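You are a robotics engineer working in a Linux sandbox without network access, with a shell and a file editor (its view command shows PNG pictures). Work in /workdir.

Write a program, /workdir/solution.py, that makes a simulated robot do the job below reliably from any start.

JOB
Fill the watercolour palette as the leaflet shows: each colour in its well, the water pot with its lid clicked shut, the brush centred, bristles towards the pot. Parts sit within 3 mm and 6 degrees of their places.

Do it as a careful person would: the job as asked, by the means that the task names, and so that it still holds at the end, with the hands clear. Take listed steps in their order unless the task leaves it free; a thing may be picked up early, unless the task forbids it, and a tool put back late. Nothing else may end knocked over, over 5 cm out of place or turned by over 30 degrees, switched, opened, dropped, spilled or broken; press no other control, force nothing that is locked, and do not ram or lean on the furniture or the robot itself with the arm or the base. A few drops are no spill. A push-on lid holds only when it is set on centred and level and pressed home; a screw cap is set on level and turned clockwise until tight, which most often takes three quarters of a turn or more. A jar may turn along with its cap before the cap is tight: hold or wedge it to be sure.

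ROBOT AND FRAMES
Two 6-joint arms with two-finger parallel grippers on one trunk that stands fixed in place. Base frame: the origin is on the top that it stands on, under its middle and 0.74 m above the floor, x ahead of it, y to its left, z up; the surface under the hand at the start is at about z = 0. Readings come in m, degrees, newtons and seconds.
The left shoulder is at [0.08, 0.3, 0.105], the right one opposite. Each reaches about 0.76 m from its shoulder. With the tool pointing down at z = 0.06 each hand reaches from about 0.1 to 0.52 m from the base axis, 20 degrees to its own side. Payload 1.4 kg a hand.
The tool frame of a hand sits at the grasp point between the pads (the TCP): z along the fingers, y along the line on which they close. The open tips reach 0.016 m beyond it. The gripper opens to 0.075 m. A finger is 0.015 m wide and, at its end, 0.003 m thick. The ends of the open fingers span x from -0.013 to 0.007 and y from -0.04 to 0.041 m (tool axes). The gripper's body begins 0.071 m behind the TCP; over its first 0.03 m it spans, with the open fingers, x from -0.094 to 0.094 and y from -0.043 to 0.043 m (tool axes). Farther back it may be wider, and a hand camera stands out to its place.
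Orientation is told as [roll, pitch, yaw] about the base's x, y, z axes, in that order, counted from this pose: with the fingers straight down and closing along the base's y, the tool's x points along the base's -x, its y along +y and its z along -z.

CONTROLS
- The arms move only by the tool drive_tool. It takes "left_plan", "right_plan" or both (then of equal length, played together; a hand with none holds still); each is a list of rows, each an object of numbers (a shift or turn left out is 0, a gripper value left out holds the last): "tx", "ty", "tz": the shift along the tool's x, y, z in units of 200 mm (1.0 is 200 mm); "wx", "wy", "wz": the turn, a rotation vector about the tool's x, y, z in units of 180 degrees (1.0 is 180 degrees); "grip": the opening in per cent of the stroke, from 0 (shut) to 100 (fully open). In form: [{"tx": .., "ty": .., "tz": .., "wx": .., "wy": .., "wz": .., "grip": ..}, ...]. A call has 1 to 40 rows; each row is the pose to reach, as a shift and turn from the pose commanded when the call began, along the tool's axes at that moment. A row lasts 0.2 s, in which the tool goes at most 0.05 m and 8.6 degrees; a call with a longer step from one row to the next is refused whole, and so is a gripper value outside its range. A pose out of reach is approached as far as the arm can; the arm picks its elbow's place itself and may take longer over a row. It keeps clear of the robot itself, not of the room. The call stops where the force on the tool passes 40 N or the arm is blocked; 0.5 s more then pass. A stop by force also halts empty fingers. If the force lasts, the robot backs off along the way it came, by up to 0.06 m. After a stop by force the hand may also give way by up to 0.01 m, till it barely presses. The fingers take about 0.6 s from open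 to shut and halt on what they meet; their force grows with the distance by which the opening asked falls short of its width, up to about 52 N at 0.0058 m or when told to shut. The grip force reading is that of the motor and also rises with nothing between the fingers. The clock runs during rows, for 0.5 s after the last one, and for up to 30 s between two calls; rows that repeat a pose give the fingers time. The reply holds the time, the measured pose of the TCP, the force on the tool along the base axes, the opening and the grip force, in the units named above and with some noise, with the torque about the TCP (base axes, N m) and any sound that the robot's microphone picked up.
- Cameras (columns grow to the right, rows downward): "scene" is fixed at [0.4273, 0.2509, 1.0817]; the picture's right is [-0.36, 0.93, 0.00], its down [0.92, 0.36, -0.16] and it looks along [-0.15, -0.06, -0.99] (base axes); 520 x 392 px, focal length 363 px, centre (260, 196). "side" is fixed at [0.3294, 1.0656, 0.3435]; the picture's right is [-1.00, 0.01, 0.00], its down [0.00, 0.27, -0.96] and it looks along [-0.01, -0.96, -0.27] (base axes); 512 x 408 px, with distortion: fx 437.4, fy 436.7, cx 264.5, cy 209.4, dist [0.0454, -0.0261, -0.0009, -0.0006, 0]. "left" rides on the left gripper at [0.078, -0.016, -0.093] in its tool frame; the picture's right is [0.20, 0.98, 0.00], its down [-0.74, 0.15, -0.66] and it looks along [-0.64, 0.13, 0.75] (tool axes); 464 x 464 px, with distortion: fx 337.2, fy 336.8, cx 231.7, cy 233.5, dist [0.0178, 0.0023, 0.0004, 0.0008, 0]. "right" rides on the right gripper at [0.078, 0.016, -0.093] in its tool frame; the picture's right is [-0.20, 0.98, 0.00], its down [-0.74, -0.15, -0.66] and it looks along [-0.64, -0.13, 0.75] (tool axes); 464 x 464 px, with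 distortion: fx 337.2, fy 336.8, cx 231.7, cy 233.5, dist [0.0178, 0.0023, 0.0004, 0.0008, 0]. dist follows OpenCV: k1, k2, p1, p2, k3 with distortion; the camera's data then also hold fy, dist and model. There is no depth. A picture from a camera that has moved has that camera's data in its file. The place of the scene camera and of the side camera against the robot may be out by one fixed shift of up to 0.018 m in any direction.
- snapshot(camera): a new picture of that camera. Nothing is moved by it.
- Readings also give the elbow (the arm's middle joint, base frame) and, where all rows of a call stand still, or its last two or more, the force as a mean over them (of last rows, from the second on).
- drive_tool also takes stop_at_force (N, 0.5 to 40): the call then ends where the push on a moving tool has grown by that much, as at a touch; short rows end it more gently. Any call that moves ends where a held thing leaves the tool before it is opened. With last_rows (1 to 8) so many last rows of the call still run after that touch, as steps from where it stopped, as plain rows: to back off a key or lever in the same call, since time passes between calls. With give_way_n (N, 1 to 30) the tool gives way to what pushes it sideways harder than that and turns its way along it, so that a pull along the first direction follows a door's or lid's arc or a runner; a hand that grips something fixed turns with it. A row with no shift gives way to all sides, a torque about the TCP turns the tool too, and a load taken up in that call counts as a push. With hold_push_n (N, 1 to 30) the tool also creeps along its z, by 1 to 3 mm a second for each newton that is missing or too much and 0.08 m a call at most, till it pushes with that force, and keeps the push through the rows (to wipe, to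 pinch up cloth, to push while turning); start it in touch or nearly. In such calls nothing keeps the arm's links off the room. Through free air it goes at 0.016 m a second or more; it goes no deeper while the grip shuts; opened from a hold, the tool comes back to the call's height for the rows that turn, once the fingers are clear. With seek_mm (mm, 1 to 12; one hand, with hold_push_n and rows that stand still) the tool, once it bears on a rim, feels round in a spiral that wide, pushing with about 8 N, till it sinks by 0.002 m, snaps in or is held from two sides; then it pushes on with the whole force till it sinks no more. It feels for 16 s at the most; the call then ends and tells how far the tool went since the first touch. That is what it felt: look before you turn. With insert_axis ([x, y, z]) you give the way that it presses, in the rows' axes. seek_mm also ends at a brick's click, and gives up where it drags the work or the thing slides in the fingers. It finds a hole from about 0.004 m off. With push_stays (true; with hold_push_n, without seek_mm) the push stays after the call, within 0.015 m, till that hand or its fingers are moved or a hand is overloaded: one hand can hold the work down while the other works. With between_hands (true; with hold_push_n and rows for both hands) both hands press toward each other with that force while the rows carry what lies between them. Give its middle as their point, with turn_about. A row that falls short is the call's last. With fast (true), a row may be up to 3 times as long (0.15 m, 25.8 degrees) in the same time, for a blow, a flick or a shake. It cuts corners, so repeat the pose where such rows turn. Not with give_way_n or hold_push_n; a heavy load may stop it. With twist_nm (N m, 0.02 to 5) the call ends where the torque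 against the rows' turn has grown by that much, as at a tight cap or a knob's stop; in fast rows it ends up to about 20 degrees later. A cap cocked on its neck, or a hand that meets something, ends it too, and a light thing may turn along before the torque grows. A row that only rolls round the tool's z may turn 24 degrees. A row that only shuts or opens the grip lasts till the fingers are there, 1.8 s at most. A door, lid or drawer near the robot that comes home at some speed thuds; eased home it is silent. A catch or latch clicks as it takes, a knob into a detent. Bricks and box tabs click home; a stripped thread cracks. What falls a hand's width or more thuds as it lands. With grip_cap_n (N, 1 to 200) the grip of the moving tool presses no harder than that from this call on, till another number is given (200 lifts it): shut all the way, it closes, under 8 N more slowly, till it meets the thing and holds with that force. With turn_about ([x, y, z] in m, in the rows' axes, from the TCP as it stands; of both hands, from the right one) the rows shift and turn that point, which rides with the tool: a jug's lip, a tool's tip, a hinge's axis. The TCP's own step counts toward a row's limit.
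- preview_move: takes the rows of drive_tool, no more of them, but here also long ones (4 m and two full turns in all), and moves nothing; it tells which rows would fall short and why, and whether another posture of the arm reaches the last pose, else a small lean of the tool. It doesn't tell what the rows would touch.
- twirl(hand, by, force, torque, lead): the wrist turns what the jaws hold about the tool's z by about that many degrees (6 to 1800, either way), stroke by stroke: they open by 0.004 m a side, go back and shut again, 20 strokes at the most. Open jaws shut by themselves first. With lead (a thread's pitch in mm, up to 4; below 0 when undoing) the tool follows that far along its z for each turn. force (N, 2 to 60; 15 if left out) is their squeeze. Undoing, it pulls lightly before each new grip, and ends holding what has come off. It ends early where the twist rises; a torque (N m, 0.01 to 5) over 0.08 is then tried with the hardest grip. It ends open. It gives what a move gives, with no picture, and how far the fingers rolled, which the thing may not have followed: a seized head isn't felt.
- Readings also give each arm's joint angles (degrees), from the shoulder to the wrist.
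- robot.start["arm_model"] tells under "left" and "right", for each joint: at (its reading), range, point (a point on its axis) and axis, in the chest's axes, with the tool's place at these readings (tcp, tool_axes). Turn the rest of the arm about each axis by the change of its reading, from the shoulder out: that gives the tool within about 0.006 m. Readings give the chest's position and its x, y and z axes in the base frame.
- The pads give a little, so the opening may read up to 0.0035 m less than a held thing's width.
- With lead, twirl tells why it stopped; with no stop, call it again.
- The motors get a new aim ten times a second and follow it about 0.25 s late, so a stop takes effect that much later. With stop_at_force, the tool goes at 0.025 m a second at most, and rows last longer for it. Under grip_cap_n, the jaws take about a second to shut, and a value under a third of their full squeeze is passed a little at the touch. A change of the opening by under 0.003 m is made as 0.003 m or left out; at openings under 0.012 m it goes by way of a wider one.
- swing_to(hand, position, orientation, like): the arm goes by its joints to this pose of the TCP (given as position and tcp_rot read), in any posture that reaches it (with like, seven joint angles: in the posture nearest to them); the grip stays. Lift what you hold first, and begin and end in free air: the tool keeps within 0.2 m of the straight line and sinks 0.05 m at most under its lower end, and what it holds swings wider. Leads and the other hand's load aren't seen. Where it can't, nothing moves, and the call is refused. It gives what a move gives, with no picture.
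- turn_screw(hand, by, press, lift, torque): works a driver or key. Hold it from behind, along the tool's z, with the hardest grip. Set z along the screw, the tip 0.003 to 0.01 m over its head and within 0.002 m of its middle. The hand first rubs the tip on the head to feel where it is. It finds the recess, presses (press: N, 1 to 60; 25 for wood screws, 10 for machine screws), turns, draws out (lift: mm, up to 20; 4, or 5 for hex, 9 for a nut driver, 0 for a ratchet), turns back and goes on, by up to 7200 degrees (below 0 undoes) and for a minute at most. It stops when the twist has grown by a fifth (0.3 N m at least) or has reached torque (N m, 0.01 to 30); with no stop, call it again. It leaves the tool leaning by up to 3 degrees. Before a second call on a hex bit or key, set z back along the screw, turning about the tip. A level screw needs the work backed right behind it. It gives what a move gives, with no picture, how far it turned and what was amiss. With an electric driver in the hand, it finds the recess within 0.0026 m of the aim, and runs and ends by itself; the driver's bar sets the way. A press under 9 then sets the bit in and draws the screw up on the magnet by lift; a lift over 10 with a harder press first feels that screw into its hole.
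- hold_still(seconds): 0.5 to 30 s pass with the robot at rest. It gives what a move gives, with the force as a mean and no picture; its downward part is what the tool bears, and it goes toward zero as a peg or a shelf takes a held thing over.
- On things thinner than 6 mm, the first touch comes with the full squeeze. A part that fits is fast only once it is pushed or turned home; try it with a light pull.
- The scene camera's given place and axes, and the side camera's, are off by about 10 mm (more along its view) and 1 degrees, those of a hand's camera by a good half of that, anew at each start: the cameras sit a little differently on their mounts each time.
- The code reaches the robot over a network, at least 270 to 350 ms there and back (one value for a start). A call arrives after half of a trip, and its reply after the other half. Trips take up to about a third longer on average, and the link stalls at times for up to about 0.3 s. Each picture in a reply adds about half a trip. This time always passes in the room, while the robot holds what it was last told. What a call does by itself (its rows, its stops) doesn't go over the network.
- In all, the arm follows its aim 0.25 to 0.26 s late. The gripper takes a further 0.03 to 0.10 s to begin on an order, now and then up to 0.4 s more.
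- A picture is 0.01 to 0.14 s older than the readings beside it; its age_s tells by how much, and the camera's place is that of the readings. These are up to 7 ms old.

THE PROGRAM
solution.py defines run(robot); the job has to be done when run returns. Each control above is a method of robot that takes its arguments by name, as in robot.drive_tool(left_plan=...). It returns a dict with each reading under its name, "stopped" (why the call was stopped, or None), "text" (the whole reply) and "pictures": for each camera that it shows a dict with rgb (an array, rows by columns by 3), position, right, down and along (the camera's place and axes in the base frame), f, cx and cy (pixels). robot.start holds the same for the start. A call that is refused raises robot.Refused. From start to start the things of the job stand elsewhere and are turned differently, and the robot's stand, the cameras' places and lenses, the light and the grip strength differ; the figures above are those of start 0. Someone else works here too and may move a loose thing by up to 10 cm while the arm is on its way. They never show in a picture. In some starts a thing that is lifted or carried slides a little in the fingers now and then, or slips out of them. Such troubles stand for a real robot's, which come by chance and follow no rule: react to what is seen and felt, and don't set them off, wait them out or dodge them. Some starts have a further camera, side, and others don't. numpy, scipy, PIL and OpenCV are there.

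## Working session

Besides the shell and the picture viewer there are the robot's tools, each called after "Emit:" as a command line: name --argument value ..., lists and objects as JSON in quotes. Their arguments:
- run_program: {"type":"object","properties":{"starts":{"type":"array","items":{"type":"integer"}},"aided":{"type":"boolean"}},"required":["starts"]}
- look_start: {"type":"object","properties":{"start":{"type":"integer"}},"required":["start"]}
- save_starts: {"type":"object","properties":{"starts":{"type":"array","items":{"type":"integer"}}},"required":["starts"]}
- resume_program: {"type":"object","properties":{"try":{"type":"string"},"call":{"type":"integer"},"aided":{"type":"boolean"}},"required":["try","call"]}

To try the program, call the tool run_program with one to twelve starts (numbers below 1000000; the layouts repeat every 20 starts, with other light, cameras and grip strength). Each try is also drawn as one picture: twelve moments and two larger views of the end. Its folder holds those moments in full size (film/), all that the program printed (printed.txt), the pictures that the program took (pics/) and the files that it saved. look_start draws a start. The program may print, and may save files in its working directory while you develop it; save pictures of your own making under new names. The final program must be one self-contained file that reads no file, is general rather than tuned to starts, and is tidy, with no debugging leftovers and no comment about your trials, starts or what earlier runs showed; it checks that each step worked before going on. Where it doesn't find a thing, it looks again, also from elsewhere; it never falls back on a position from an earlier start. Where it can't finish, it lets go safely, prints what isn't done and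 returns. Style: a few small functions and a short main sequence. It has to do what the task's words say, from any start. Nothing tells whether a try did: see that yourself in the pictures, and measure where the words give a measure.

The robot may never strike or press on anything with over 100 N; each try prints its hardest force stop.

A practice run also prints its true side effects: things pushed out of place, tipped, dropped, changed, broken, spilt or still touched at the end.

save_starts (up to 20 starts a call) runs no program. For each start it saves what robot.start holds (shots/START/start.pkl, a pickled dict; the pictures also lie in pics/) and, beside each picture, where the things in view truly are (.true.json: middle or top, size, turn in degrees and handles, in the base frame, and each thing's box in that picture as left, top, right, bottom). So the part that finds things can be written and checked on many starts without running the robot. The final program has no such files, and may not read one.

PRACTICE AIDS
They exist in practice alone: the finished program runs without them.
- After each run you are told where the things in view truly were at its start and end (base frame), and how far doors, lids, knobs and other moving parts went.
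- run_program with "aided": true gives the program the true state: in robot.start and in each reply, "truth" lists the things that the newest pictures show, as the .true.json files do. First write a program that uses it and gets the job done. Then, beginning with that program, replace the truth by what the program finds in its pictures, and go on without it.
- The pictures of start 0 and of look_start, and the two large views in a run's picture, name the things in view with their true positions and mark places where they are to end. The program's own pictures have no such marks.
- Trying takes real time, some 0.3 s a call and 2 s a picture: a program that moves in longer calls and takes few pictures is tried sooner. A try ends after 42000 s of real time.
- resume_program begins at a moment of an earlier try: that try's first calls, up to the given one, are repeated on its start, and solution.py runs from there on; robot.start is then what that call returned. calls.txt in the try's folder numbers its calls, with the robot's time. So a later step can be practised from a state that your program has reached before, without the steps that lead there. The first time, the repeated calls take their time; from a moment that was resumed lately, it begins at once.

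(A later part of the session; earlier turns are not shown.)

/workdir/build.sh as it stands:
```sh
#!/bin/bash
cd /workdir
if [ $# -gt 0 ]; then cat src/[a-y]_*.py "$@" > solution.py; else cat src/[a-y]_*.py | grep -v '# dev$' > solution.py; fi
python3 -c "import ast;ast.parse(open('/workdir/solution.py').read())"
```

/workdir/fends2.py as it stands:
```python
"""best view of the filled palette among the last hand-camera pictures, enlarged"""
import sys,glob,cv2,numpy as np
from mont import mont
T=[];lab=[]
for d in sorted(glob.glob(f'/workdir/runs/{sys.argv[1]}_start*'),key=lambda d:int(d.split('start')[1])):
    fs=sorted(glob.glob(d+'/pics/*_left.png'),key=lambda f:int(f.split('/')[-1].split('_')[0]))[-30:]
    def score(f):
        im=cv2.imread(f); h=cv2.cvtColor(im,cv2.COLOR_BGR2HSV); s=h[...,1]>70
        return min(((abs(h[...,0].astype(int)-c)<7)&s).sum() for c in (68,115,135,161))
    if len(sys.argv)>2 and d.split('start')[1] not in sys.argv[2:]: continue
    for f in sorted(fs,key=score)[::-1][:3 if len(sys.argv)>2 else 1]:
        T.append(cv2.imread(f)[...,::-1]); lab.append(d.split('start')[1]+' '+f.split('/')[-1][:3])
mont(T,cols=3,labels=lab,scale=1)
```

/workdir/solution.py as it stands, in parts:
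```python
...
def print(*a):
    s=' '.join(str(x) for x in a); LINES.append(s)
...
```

Emit:
run_program --starts '[125,3,8,14]' --aided true

```text
start 125: the program ran to its end; ended at 771 s after 606 calls; force stops 0; side effects: none; picture: runs/035_start125/film.png
truly, at the start (base frame, m): beech palette middle [0.375, 0.163, 0.028], turned -135.0 degrees; white watercolour pan middle [0.223, 0.046, 0.016], turned -135.0 degrees; yellow watercolour pan middle [0.678, 0.283, 0.011], turned -33.0 degrees; orange watercolour pan middle [0.178, -0.028, 0.016], turned -122.0 degrees; red watercolour pan middle [0.618, 0.318, 0.016], turned 57.0 degrees; pink watercolour pan middle [0.518, 0.488, 0.013], turned 107.0 degrees; purple watercolour pan middle [0.179, 0.08, 0.016], turned 148.0 degrees; blue watercolour pan middle [0.298, 0.428, 0.007], turned -89.0 degrees; green watercolour pan middle [0.146, 0.143, 0.016], turned -76.0 degrees; brown watercolour pan middle [0.482, 0.281, 0.016], turned 154.0 degrees; black watercolour pan middle [0.487, 0.12, 0.016], turned 157.0 degrees; steel water pot middle [0.314, -0.045, 0.027], turned 44.0 degrees; wash brush middle [0.288, 0.247, 0.022], turned -135.0 degrees; teal pot lid middle [0.244, -0.097, 0.015], turned 156.0 degrees; watercolour board middle [0.361, 0.177, 0.009], turned -135.0 degrees; watercolour palette leaflet middle [0.518, -0.04, 0.133], turned -134.0 degrees
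truly, at the end (base frame, m): beech palette middle [0.375, 0.162, 0.028], turned -135.0 degrees; white watercolour pan middle [0.223, 0.046, 0.016], turned -135.0 degrees; yellow watercolour pan middle [0.678, 0.283, 0.011], turned -34.0 degrees; orange watercolour pan middle [0.178, -0.028, 0.016], turned -122.0 degrees; red watercolour pan middle [0.618, 0.318, 0.016], turned 57.0 degrees; pink watercolour pan middle [0.518, 0.488, 0.013], turned 107.0 degrees; purple watercolour pan middle [0.179, 0.08, 0.016], turned 148.0 degrees; blue watercolour pan middle [0.298, 0.428, 0.007], turned -89.0 degrees; green watercolour pan middle [0.146, 0.143, 0.016], turned -76.0 degrees; brown watercolour pan middle [0.482, 0.281, 0.016], turned 154.0 degrees; black watercolour pan middle [0.487, 0.119, 0.016], turned 157.0 degrees; steel water pot middle [0.314, -0.045, 0.027], turned 44.0 degrees; wash brush middle [0.335, 0.201, 0.04], turned -135.0 degrees; teal pot lid middle [0.244, -0.097, 0.015], turned 156.0 degrees; watercolour board middle [0.361, 0.177, 0.009], turned -135.0 degrees; watercolour palette leaflet middle [0.518, -0.04, 0.133], turned -134.0 degrees
== done believed reversed True 218.5 (array([  2.1, -55.9,  11. ]), 9, 0.0, array([375., 163.]), -135.0)
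--- misplaced reversed True 277.9 (array([-46. , -55.9,  11. ]), 10, -180.0, array([375., 163.]), -135.0) look 43
--- is_home False
== done reversed True 357.4 (array([  1.4, -56.6,  11. ]), 9, 0.0, array([375., 162.]), -135.0)
--- misplaced plus True 408.9 (array([ 26.9, -56.6,  11. ]), 10, 0.0, array([375., 162.]), -135.0) look 66
--- is_home False
== done plus True 526.9 (array([  0.7, -57.3,  11. ]), 9, 0.0, array([375., 162.]), -135.0)
--- misplaced minus False 623.1 (array([-25.5, -56.6,  11. ]), 9, 0.0, array([375., 162.]), -135.0) look 106
== done minus True 770.3 (array([  0.7, -55.9,  11. ]), 9, 0.0, array([375., 162.]), -135.0)

start 3: the program ran to its end; ended at 734 s after 599 calls; force stops 0; side effects: none; picture: runs/035_start3/film.png
truly, at the start (base frame, m): beech palette middle [0.375, 0.163, 0.028], turned -135.0 degrees; white watercolour pan middle [0.242, 0.041, 0.016], turned -78.0 degrees; yellow watercolour pan middle [0.568, 0.299, 0.016], turned -132.0 degrees; orange watercolour pan middle [0.223, -0.157, 0.011], turned -90.0 degrees; red watercolour pan middle [0.625, 0.39, 0.012], turned 103.0 degrees; pink watercolour pan middle [0.487, 0.354, 0.016], turned -173.0 degrees; purple watercolour pan middle [0.11, 0.049, 0.016], turned -86.0 degrees; blue watercolour pan middle [0.556, 0.454, 0.012], turned -155.0 degrees; green watercolour pan middle [0.117, 0.164, 0.007], turned -53.0 degrees; brown watercolour pan middle [0.617, 0.313, 0.016], turned -105.0 degrees; black watercolour pan middle [0.501, 0.129, 0.016], turned 96.0 degrees; steel water pot middle [0.286, -0.018, 0.027], turned -135.0 degrees; wash brush middle [0.288, 0.247, 0.022], turned -135.0 degrees; teal pot lid middle [0.152, -0.083,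 0.012], turned 153.0 degrees; watercolour palette leaflet middle [0.548, -0.01, 0.133], turned -135.0 degrees
truly, at the end (base frame, m): beech palette middle [0.376, 0.162, 0.028], turned -135.0 degrees; white watercolour pan middle [0.242, 0.041, 0.016], turned -78.0 degrees; yellow watercolour pan middle [0.568, 0.299, 0.016], turned -132.0 degrees; orange watercolour pan middle [0.223, -0.157, 0.011], turned -90.0 degrees; red watercolour pan middle [0.625, 0.39, 0.012], turned 103.0 degrees; pink watercolour pan middle [0.487, 0.354, 0.016], turned -173.0 degrees; purple watercolour pan middle [0.11, 0.049, 0.016], turned -86.0 degrees; blue watercolour pan middle [0.556, 0.454, 0.012], turned -155.0 degrees; green watercolour pan middle [0.117, 0.164, 0.007], turned -53.0 degrees; brown watercolour pan middle [0.617, 0.313, 0.016], turned -105.0 degrees; black watercolour pan middle [0.501, 0.129, 0.016], turned 96.0 degrees; steel water pot middle [0.286, -0.018, 0.027], turned -135.0 degrees; wash brush middle [0.335, 0.201, 0.04], turned -135.0 degrees; teal pot lid middle [0.152, -0.083, 0.012], turned 153.0 degrees; watercolour board middle [0.361, 0.177, 0.009], turned -135.0 degrees; watercolour palette leaflet middle [0.548, -0.01, 0.133], turned -135.0 degrees
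== done believed reversed True 196.8 (array([  2.1, -55.9,  11. ]), 9, 0.0, array([375., 163.]), -135.0)
--- misplaced reversed True 264.0 (array([-48.1, -55.2,  11. ]), 10, -180.0, array([375., 163.]), -135.0) look 42
--- is_home False
== done reversed True 343.7 (array([  1.4, -56.6,  11. ]), 9, 0.0, array([375., 162.]), -135.0)
--- misplaced plus True 396.2 (array([ 27.6, -55.9,  11. ]), 10, 0.0, array([375., 162.]), -135.0) look 66
--- is_home False
== done plus True 455.0 (array([  2.1, -55.9,  11. ]), 9, 0.0, array([375., 162.]), -135.0)
--- misplaced minus False 568.0 (array([-25.5, -55.2,  11. ]), 25, 0.0, array([375., 162.]), -135.0) look 98
== done minus True 733.1 (array([  1.4, -56.6,  11. ]), 27, 0.0, array([376., 162.]), -135.0)

start 8: the program ran to its end; ended at 803 s after 623 calls; force stops 0; side effects: none; picture: runs/035_start8/film.png
truly, at the start (base frame, m): beech palette middle [0.375, 0.163, 0.028], turned -135.0 degrees; white watercolour pan middle [0.233, 0.021, 0.016], turned 13.0 degrees; yellow watercolour pan middle [0.57, 0.308, 0.016], turned 106.0 degrees; orange watercolour pan middle [0.185, -0.03, 0.016], turned -133.0 degrees; red watercolour pan middle [0.625, 0.39, 0.012], turned 114.0 degrees; pink watercolour pan middle [0.297, 0.435, 0.007], turned 80.0 degrees; purple watercolour pan middle [0.104, 0.167, 0.007], turned 116.0 degrees; blue watercolour pan middle [0.508, 0.496, 0.013], turned 99.0 degrees; green watercolour pan middle [0.133, 0.119, 0.016], turned 145.0 degrees; brown watercolour pan middle [0.692, 0.326, 0.007], turned 29.0 degrees; black watercolour pan middle [0.524, 0.272, 0.016], turned 37.0 degrees; steel water pot middle [0.286, -0.018, 0.027], turned -135.0 degrees; wash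 brush middle [0.288, 0.247, 0.022], turned -135.0 degrees; teal pot lid middle [0.217, -0.09, 0.015], turned -36.0 degrees; watercolour palette leaflet middle [0.522, -0.047, 0.133], turned -130.0 degrees
truly, at the end (base frame, m): beech palette middle [0.374, 0.163, 0.028], turned -135.0 degrees; white watercolour pan middle [0.233, 0.021, 0.016], turned 14.0 degrees; yellow watercolour pan middle [0.57, 0.308, 0.016], turned 106.0 degrees; orange watercolour pan middle [0.185, -0.03, 0.016], turned -133.0 degrees; red watercolour pan middle [0.626, 0.39, 0.012], turned 114.0 degrees; pink watercolour pan middle [0.297, 0.435, 0.007], turned 80.0 degrees; purple watercolour pan middle [0.104, 0.167, 0.007], turned 116.0 degrees; blue watercolour pan middle [0.508, 0.497, 0.013], turned 99.0 degrees; green watercolour pan middle [0.133, 0.119, 0.016], turned 146.0 degrees; brown watercolour pan middle [0.692, 0.326, 0.007], turned 29.0 degrees; black watercolour pan middle [0.524, 0.272, 0.016], turned 37.0 degrees; steel water pot middle [0.286, -0.018, 0.027], turned -135.0 degrees; wash brush middle [0.334, 0.201, 0.04], turned -135.0 degrees; teal pot lid middle [0.217, -0.09, 0.015], turned -36.0 degrees; watercolour board middle [0.361, 0.177, 0.009], turned -135.0 degrees; watercolour palette leaflet middle [0.522, -0.047, 0.133], turned -130.0 degrees
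== done believed reversed True 219.7 (array([  1.4, -56.6,  11. ]), 9, 0.0, array([375., 163.]), -135.0)
--- misplaced reversed True 289.6 (array([-49.5, -56.6,  11. ]), 10, -180.0, array([375., 163.]), -135.0) look 44
--- is_home False
== done reversed True 446.3 (array([  0. , -56.6,  11. ]), 9, 0.0, array([375., 163.]), -135.0)
--- misplaced plus False 554.7 (array([ 27.6, -55.9,  11. ]), 10, 1.0, array([375., 163.]), -135.0) look 84
== done plus True 624.0 (array([  2.1, -55.9,  11. ]), 9, 0.0, array([375., 163.]), -135.0)
--- misplaced minus False 730.7 (array([-25.5, -56.6,  11. ]), 41, 0.0, array([375., 163.]), -135.0) look 113
== done minus True 802.5 (array([  1.4, -55.2,  11. ]), 45, 0.0, array([374., 163.]), -135.0)

start 14: the program ran to its end; ended at 689 s after 542 calls; force stops 0; side effects: none; picture: runs/035_start14/film.png
truly, at the start (base frame, m): beech palette middle [0.375, 0.163, 0.028], turned -135.0 degrees; white watercolour pan middle [0.228, 0.001, 0.016], turned -100.0 degrees; yellow watercolour pan middle [0.49, 0.316, 0.016], turned -167.0 degrees; orange watercolour pan middle [0.143, -0.02, 0.016], turned -69.0 degrees; red watercolour pan middle [0.687, 0.329, 0.007], turned -123.0 degrees; pink watercolour pan middle [0.397, 0.38, 0.016], turned -9.0 degrees; purple watercolour pan middle [0.203, 0.098, 0.016], turned -86.0 degrees; blue watercolour pan middle [0.515, 0.46, 0.016], turned -138.0 degrees; green watercolour pan middle [0.097, 0.152, 0.007], turned -178.0 degrees; brown watercolour pan middle [0.569, 0.385, 0.016], turned 24.0 degrees; black watercolour pan middle [0.415, 0.025, 0.011], turned -44.0 degrees; steel water pot middle [0.311, -0.033, 0.027], turned 19.0 degrees; wash brush middle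 [0.288, 0.247, 0.022], turned -135.0 degrees; teal pot lid middle [0.262, -0.105, 0.015], turned 165.0 degrees; watercolour board middle [0.361, 0.177, 0.009], turned -135.0 degrees; red hand wheel middle [0.349, 0.361, -0.179], turned -45.0 degrees
truly, at the end (base frame, m): beech palette middle [0.375, 0.162, 0.028], turned -135.0 degrees; white watercolour pan middle [0.228, 0.001, 0.016], turned -100.0 degrees; yellow watercolour pan middle [0.49, 0.316, 0.016], turned -167.0 degrees; orange watercolour pan middle [0.143, -0.02, 0.016], turned -69.0 degrees; red watercolour pan middle [0.687, 0.329, 0.007], turned -123.0 degrees; pink watercolour pan middle [0.397, 0.38, 0.016], turned -9.0 degrees; purple watercolour pan middle [0.203, 0.098, 0.016], turned -86.0 degrees; blue watercolour pan middle [0.515, 0.46, 0.016], turned -138.0 degrees; green watercolour pan middle [0.097, 0.152, 0.007], turned -178.0 degrees; brown watercolour pan middle [0.569, 0.385, 0.016], turned 25.0 degrees; black watercolour pan middle [0.415, 0.025, 0.011], turned -44.0 degrees; steel water pot middle [0.311, -0.033, 0.027], turned 19.0 degrees; wash brush middle [0.336, 0.201, 0.04], turned -135.0 degrees; teal pot lid middle [0.262, -0.105, 0.015], turned 165.0 degrees; watercolour board middle [0.361, 0.177, 0.009], turned -135.0 degrees; watercolour palette leaflet middle [0.548, -0.01, 0.133], turned -135.0 degrees
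== done believed reversed True 189.0 (array([  2.1, -55.9,  11. ]), 9, 0.0, array([375., 163.]), -135.0)
--- misplaced reversed True 244.8 (array([-48.1, -56.6,  11. ]), 10, -180.0, array([375., 163.]), -135.0) look 38
--- is_home False
== done reversed True 312.0 (array([  0.7, -55.9,  11. ]), 9, 0.0, array([375., 162.]), -135.0)
--- misplaced plus False 411.5 (array([ 26.2, -55.9,  11. ]), 27, 0.0, array([375., 162.]), -135.0) look 68
== done plus True 506.8 (array([  0.7, -55.9,  11. ]), 27, 0.0, array([375., 162.]), -135.0)
--- misplaced minus False 608.0 (array([-23.3, -55.9,  11. ]), 27, 0.0, array([375., 162.]), -135.0) look 103
== done minus True 688.8 (array([  0. , -55.2,  11. ]), 27, 0.0, array([375., 162.]), -135.0)
```

```bash
cd /workdir; for s in 125 8; do echo "=========== $s"; grep -v '^   \|^calib\|^offsets\|^board\|^leaflet\|^palette' runs/035_start$s/log.txt | cut -c1-150; done
```

```text
=========== 125
stock {'white pan': 5.2, 'yellow pan': 9.2, 'orange pan': 4.3, 'red pan': 5.9, 'pink pan': 5.7, 'purple pan': 6.0, 'blue pan': 4.6, 'green pan': 4.4, 
attempt: the brush lies the other way round
take brush 6.9 (1, 0, (0, 0), 0, 20)
way in 6.5
home? brush [-0.1 -0.   0.9  0.  -0.   0.1]
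home? centred -0.1916697055892036
== done believed reversed True 218.5 (array([  2.1, -55.9,  11. ]), 9, 0.0, array([375., 163.]), -135.0)
take brush 16.5 (3, -5, (0, 0), 0, 20)
--- misplaced reversed True 277.9 (array([-46. , -55.9,  11. ]), 10, -180.0, array([375., 163.]), -135.0) look 43
--- is_home False
attempt: the brush is not where it was
stock {'brush': 4.9}
take brush 14.8 (3, 0, (0, 0), 0, 20)
way in 6.8
home? brush [ 0.6  0.1  0.4  0.  -0.   0.2]
home? centred 0.5766496783347064
== done reversed True 357.4 (array([  1.4, -56.6,  11. ]), 9, 0.0, array([375., 162.]), -135.0)
take brush 13.5 (3, -5, (0, 0), 0, 20)
--- misplaced plus True 408.9 (array([ 26.9, -56.6,  11. ]), 10, 0.0, array([375., 162.]), -135.0) look 66
home? brush [26.6  0.4 -0.8  0.1  5.5  0.4]
--- is_home False
take brush 13.6 (3, 0, (0, 0), 0, 20)
way in 8.0
home? brush [ 2.  -0.1  0.5  0.  -0.1 -0.1]
home? centred 1.994327751266678
attempt: the brush does not sit in its place
take brush 14.0 (1, 0, (0, 0), 0, 20)
way in 9.5
home? brush [-0.4 -0.1  0.5  0.  -0.   0. ]
home? centred -0.447031214520055
== done plus True 526.9 (array([  0.7, -57.3,  11. ]), 9, 0.0, array([375., 162.]), -135.0)
take brush 17.1 (1, 0, (0, 0), 0, 20)
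misplace the brush did not go in
misplace the brush did not go in
misplace the brush did not go in
misplace the brush did not go in
misplace the brush did not go in
--- misplaced minus False 623.1 (array([-25.5, -56.6,  11. ]), 9, 0.0, array([375., 162.]), -135.0) look 106
stock {'brush': 5.6}
take brush 22.3 (5, -5, (0, 0), 0, 20)
way in 18.5
attempt: the brush did not go in
way in 19.2
attempt: the brush did not go in
way in 21.0
stock {'brush': 2.6}
take brush 18.7 (1, 0, (0, 0), 0, 20)
way in 12.5
home? brush [-0.5 -0.2  0.8  0.  -0.  -0. ]
home? centred -0.5369690193063326
== done minus True 770.3 (array([  0.7, -55.9,  11. ]), 9, 0.0, array([375., 162.]), -135.0)
=========== 8
stock {'white pan': 5.5, 'yellow pan': 5.5, 'orange pan': 4.2, 'red pan': 5.2, 'pink pan': 4.0, 'purple pan': 4.8, 'blue pan': 5.6, 'green pan': 4.9, 
attempt: the brush lies the other way round
take brush 6.9 (1, 0, (0, 0), 0, 20)
way in 6.5
home? brush [-0.2 -0.2  0.4  0.1  0.   0.2]
home? centred -0.17224376821278753
== done believed reversed True 219.7 (array([  1.4, -56.6,  11. ]), 9, 0.0, array([375., 163.]), -135.0)
take brush 16.6 (3, 0, (0, 0), 0, 20)
--- misplaced reversed True 289.6 (array([-49.5, -56.6,  11. ]), 10, -180.0, array([375., 163.]), -135.0) look 44
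home? brush [-2.8  0.4  0.6  0.1  0.   1. ]
home? centred -2.80695348969906
--- is_home False
attempt: the brush lies the other way round
take brush 21.2 (4, 0, (0, 0), 0, 20)
way in 18.8
attempt: the brush did not go in
way in 21.7
stock {'brush': 3.5}
take brush 20.3 (0, -5, (-10, 0), 0, 20)
way in 11.0
home? brush [-1.5 -0.2  0.5  0.  -0.   0.1]
home? centred -1.4863372956523402
== done reversed True 446.3 (array([  0. , -56.6,  11. ]), 9, 0.0, array([375., 163.]), -135.0)
take brush 17.1 (1, 0, (0, 0), 0, 20)
misplace the brush did not go in
misplace the brush did not go in
misplace the brush did not go in
misplace the brush did not go in
misplace the brush did not go in
--- misplaced plus False 554.7 (array([ 27.6, -55.9,  11. ]), 10, 1.0, array([375., 163.]), -135.0) look 84
stock {'brush': 5.2}
take brush 15.7 (3, 0, (0, 0), 0, 20)
way in 9.0
home? brush [-0.   0.6  0.6  0.1 -0.   0.4]
home? centred -0.030902614801542327
== done plus True 624.0 (array([  2.1, -55.9,  11. ]), 9, 0.0, array([375., 163.]), -135.0)
take brush 17.0 (1, 0, (0, 0), 0, 20)
misplace the brush did not go in
misplace the brush did not go in
misplace the brush did not go in
misplace the brush did not go in
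misplace the brush did not go in
--- misplaced minus False 730.7 (array([-25.5, -56.6,  11. ]), 41, 0.0, array([375., 163.]), -135.0) look 113
stock {'brush': 6.8}
take brush 22.3 (5, -5, (0, 0), 0, 20)
way in 17.1
home? brush [-0.1  0.3  0.5  0.   0.1  0.4]
home? centred -0.07139603116490534
== done minus True 802.5 (array([  1.4, -55.2,  11. ]), 45, 0.0, array([374., 163.]), -135.0)
```

```bash
cd /workdir; python3 fends2.py 033; ls -la tmp/a.png; cat mont.py
```

```text
-rw-r--r-- 1 agent agent 4021951 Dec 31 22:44 tmp/a.png
import cv2,numpy as np,pickle
def mont(ims,path='/workdir/tmp/a.png',cols=3,scale=1.0,labels=None):
    ims=[cv2.resize(np.ascontiguousarray(i),None,fx=scale,fy=scale,interpolation=cv2.INTER_CUBIC if scale>1 else cv2.INTER_AREA) for i in ims]
    H=max(i.shape[0] for i in ims);W=max(i.shape[1] for i in ims);n=len(ims);rws=-(-n//cols)
    o=np.zeros((H*rws,W*min(cols,n),3),np.uint8)
    for k,i in enumerate(ims):
        if i.ndim==2: i=np.dstack([i]*3)
        y,x=k//cols*H,k%cols*W; o[y:y+i.shape[0],x:x+i.shape[1]]=i
        if labels: cv2.putText(o,str(labels[k]),(x+3,y+14),0,0.5,(0,0,0),3);cv2.putText(o,str(labels[k]),(x+3,y+14),0,0.5,(255,255,0),1)
    cv2.imwrite(path,o[:,:,::-1])
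```

View /workdir/tmp/a.png

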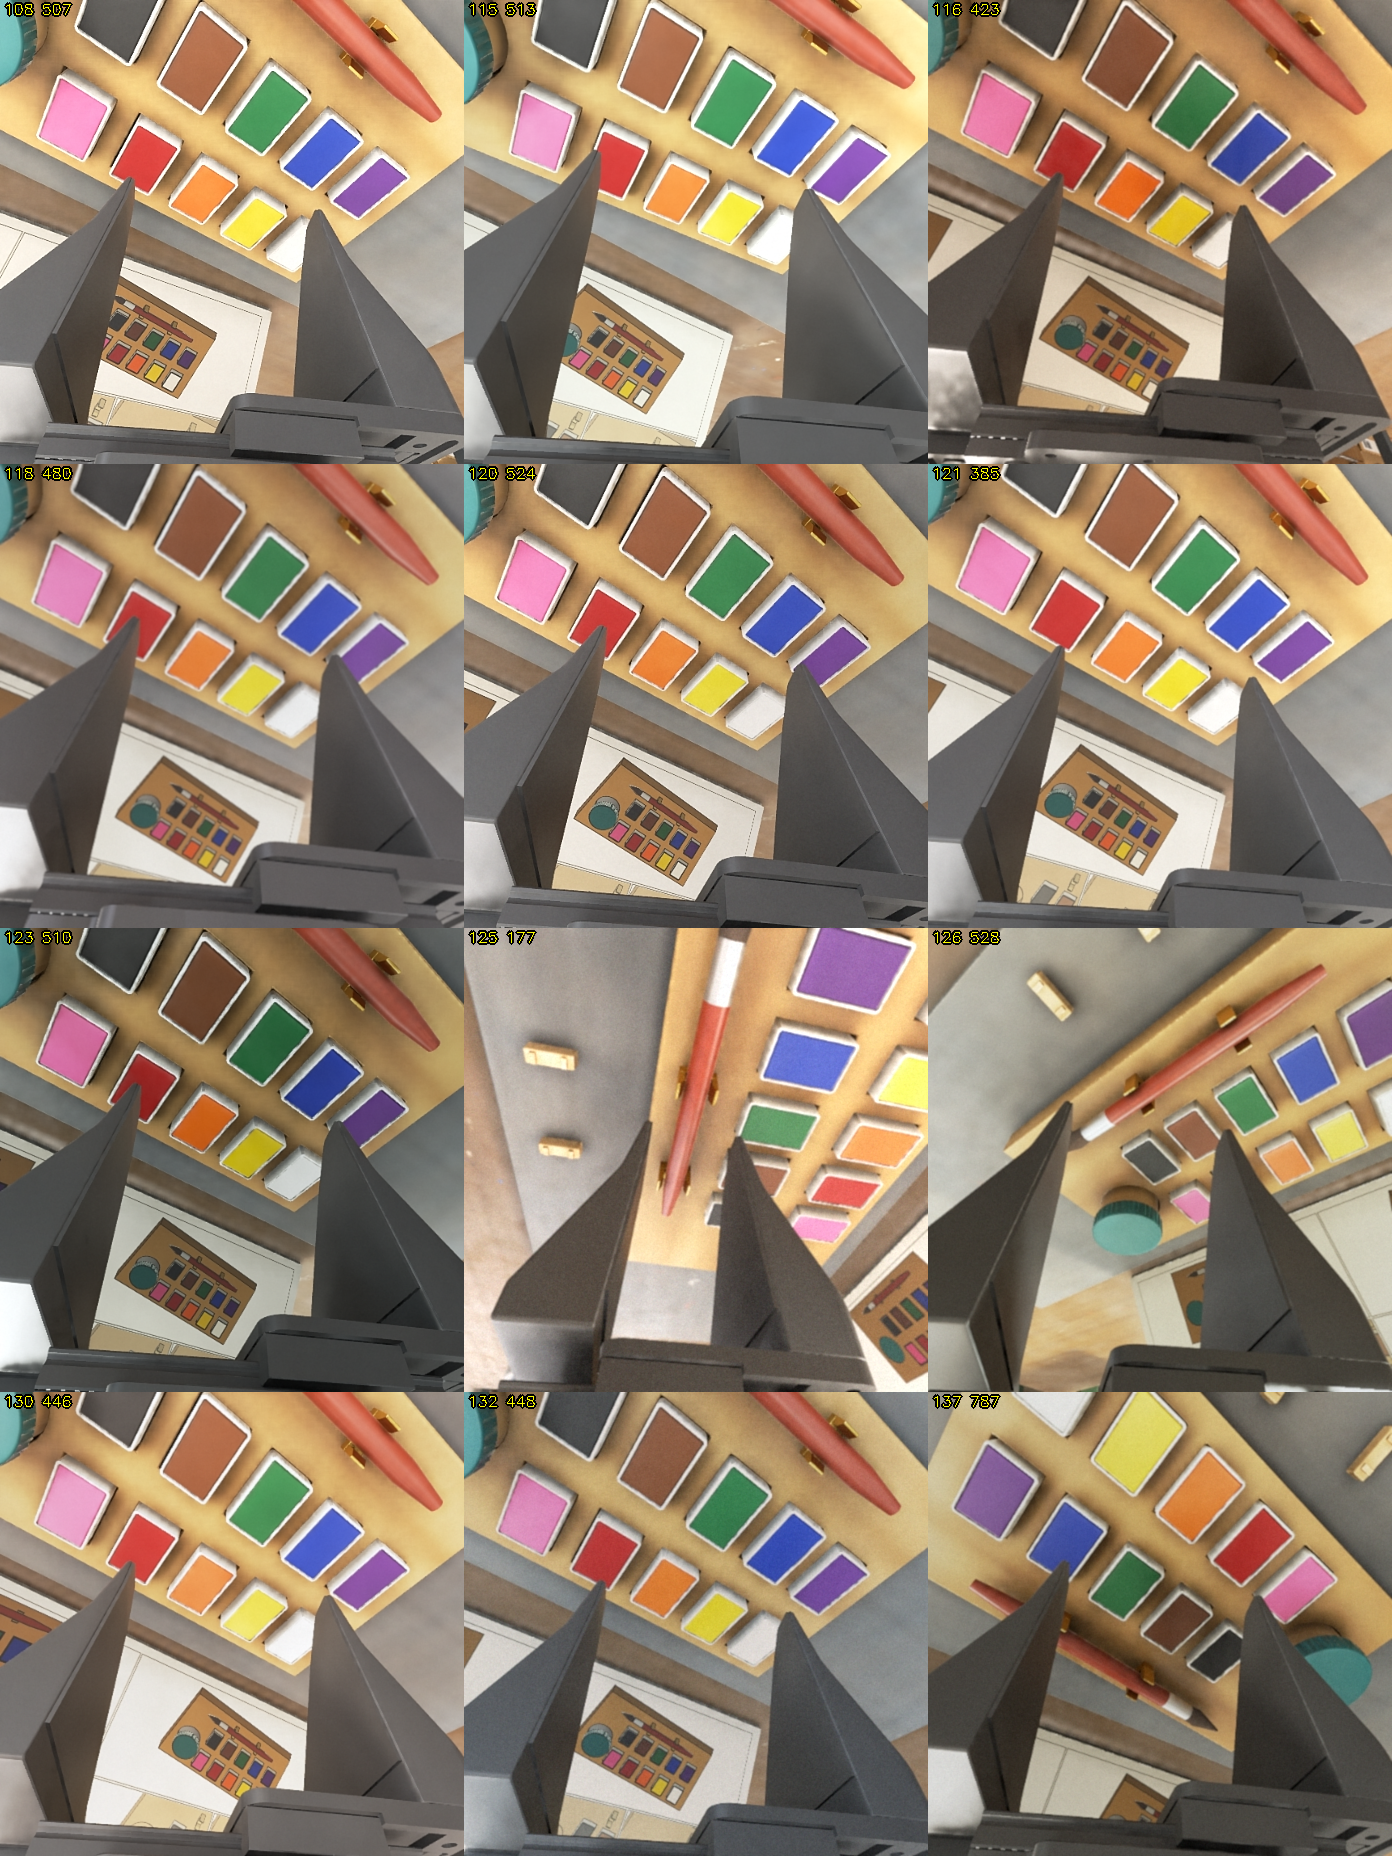

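```bash
cd /workdir; ./build.sh; awk 'length>120{print FILENAME": "FNR": "length}' solution.py; python3 -m pyflakes solution.py 2>&1 | head; python3 - <<'EOF'
import ast,re,collections
s=open('/workdir/solution.py').read(); t=ast.parse(s)
words=collections.Counter(re.findall(r'[A-Za-z_]\w*',s))
for n in ast.walk(t):
    if isinstance(n,(ast.FunctionDef,ast.ClassDef)) and words[n.name]<2: print('unused def',n.name)
    if isinstance(n,ast.Name) and isinstance(n.ctx,ast.Store) and words[n.id]<2: print('unused name',n.id,n.lineno)
    if isinstance(n,ast.Attribute) and isinstance(n.ctx,ast.Store) and words[n.attr]<2: print('unused attr',n.attr,n.lineno)
EOF
grep -n 'print(\|open(\|truth\|# dev\|start [0-9]' solution.py; wc -l solution.py; cp solution.py old/final_036.py; rm -rf old/src_036; cp -r src old/src_036
```

```text
python3.13: No module named pyflakes
unused def run
1707:        print(f'{step.__name__}: {trouble}')
1729:    print(f'Not done: {", ".join(missing)}' if missing else 'The palette is filled.')
1729 solution.py
```

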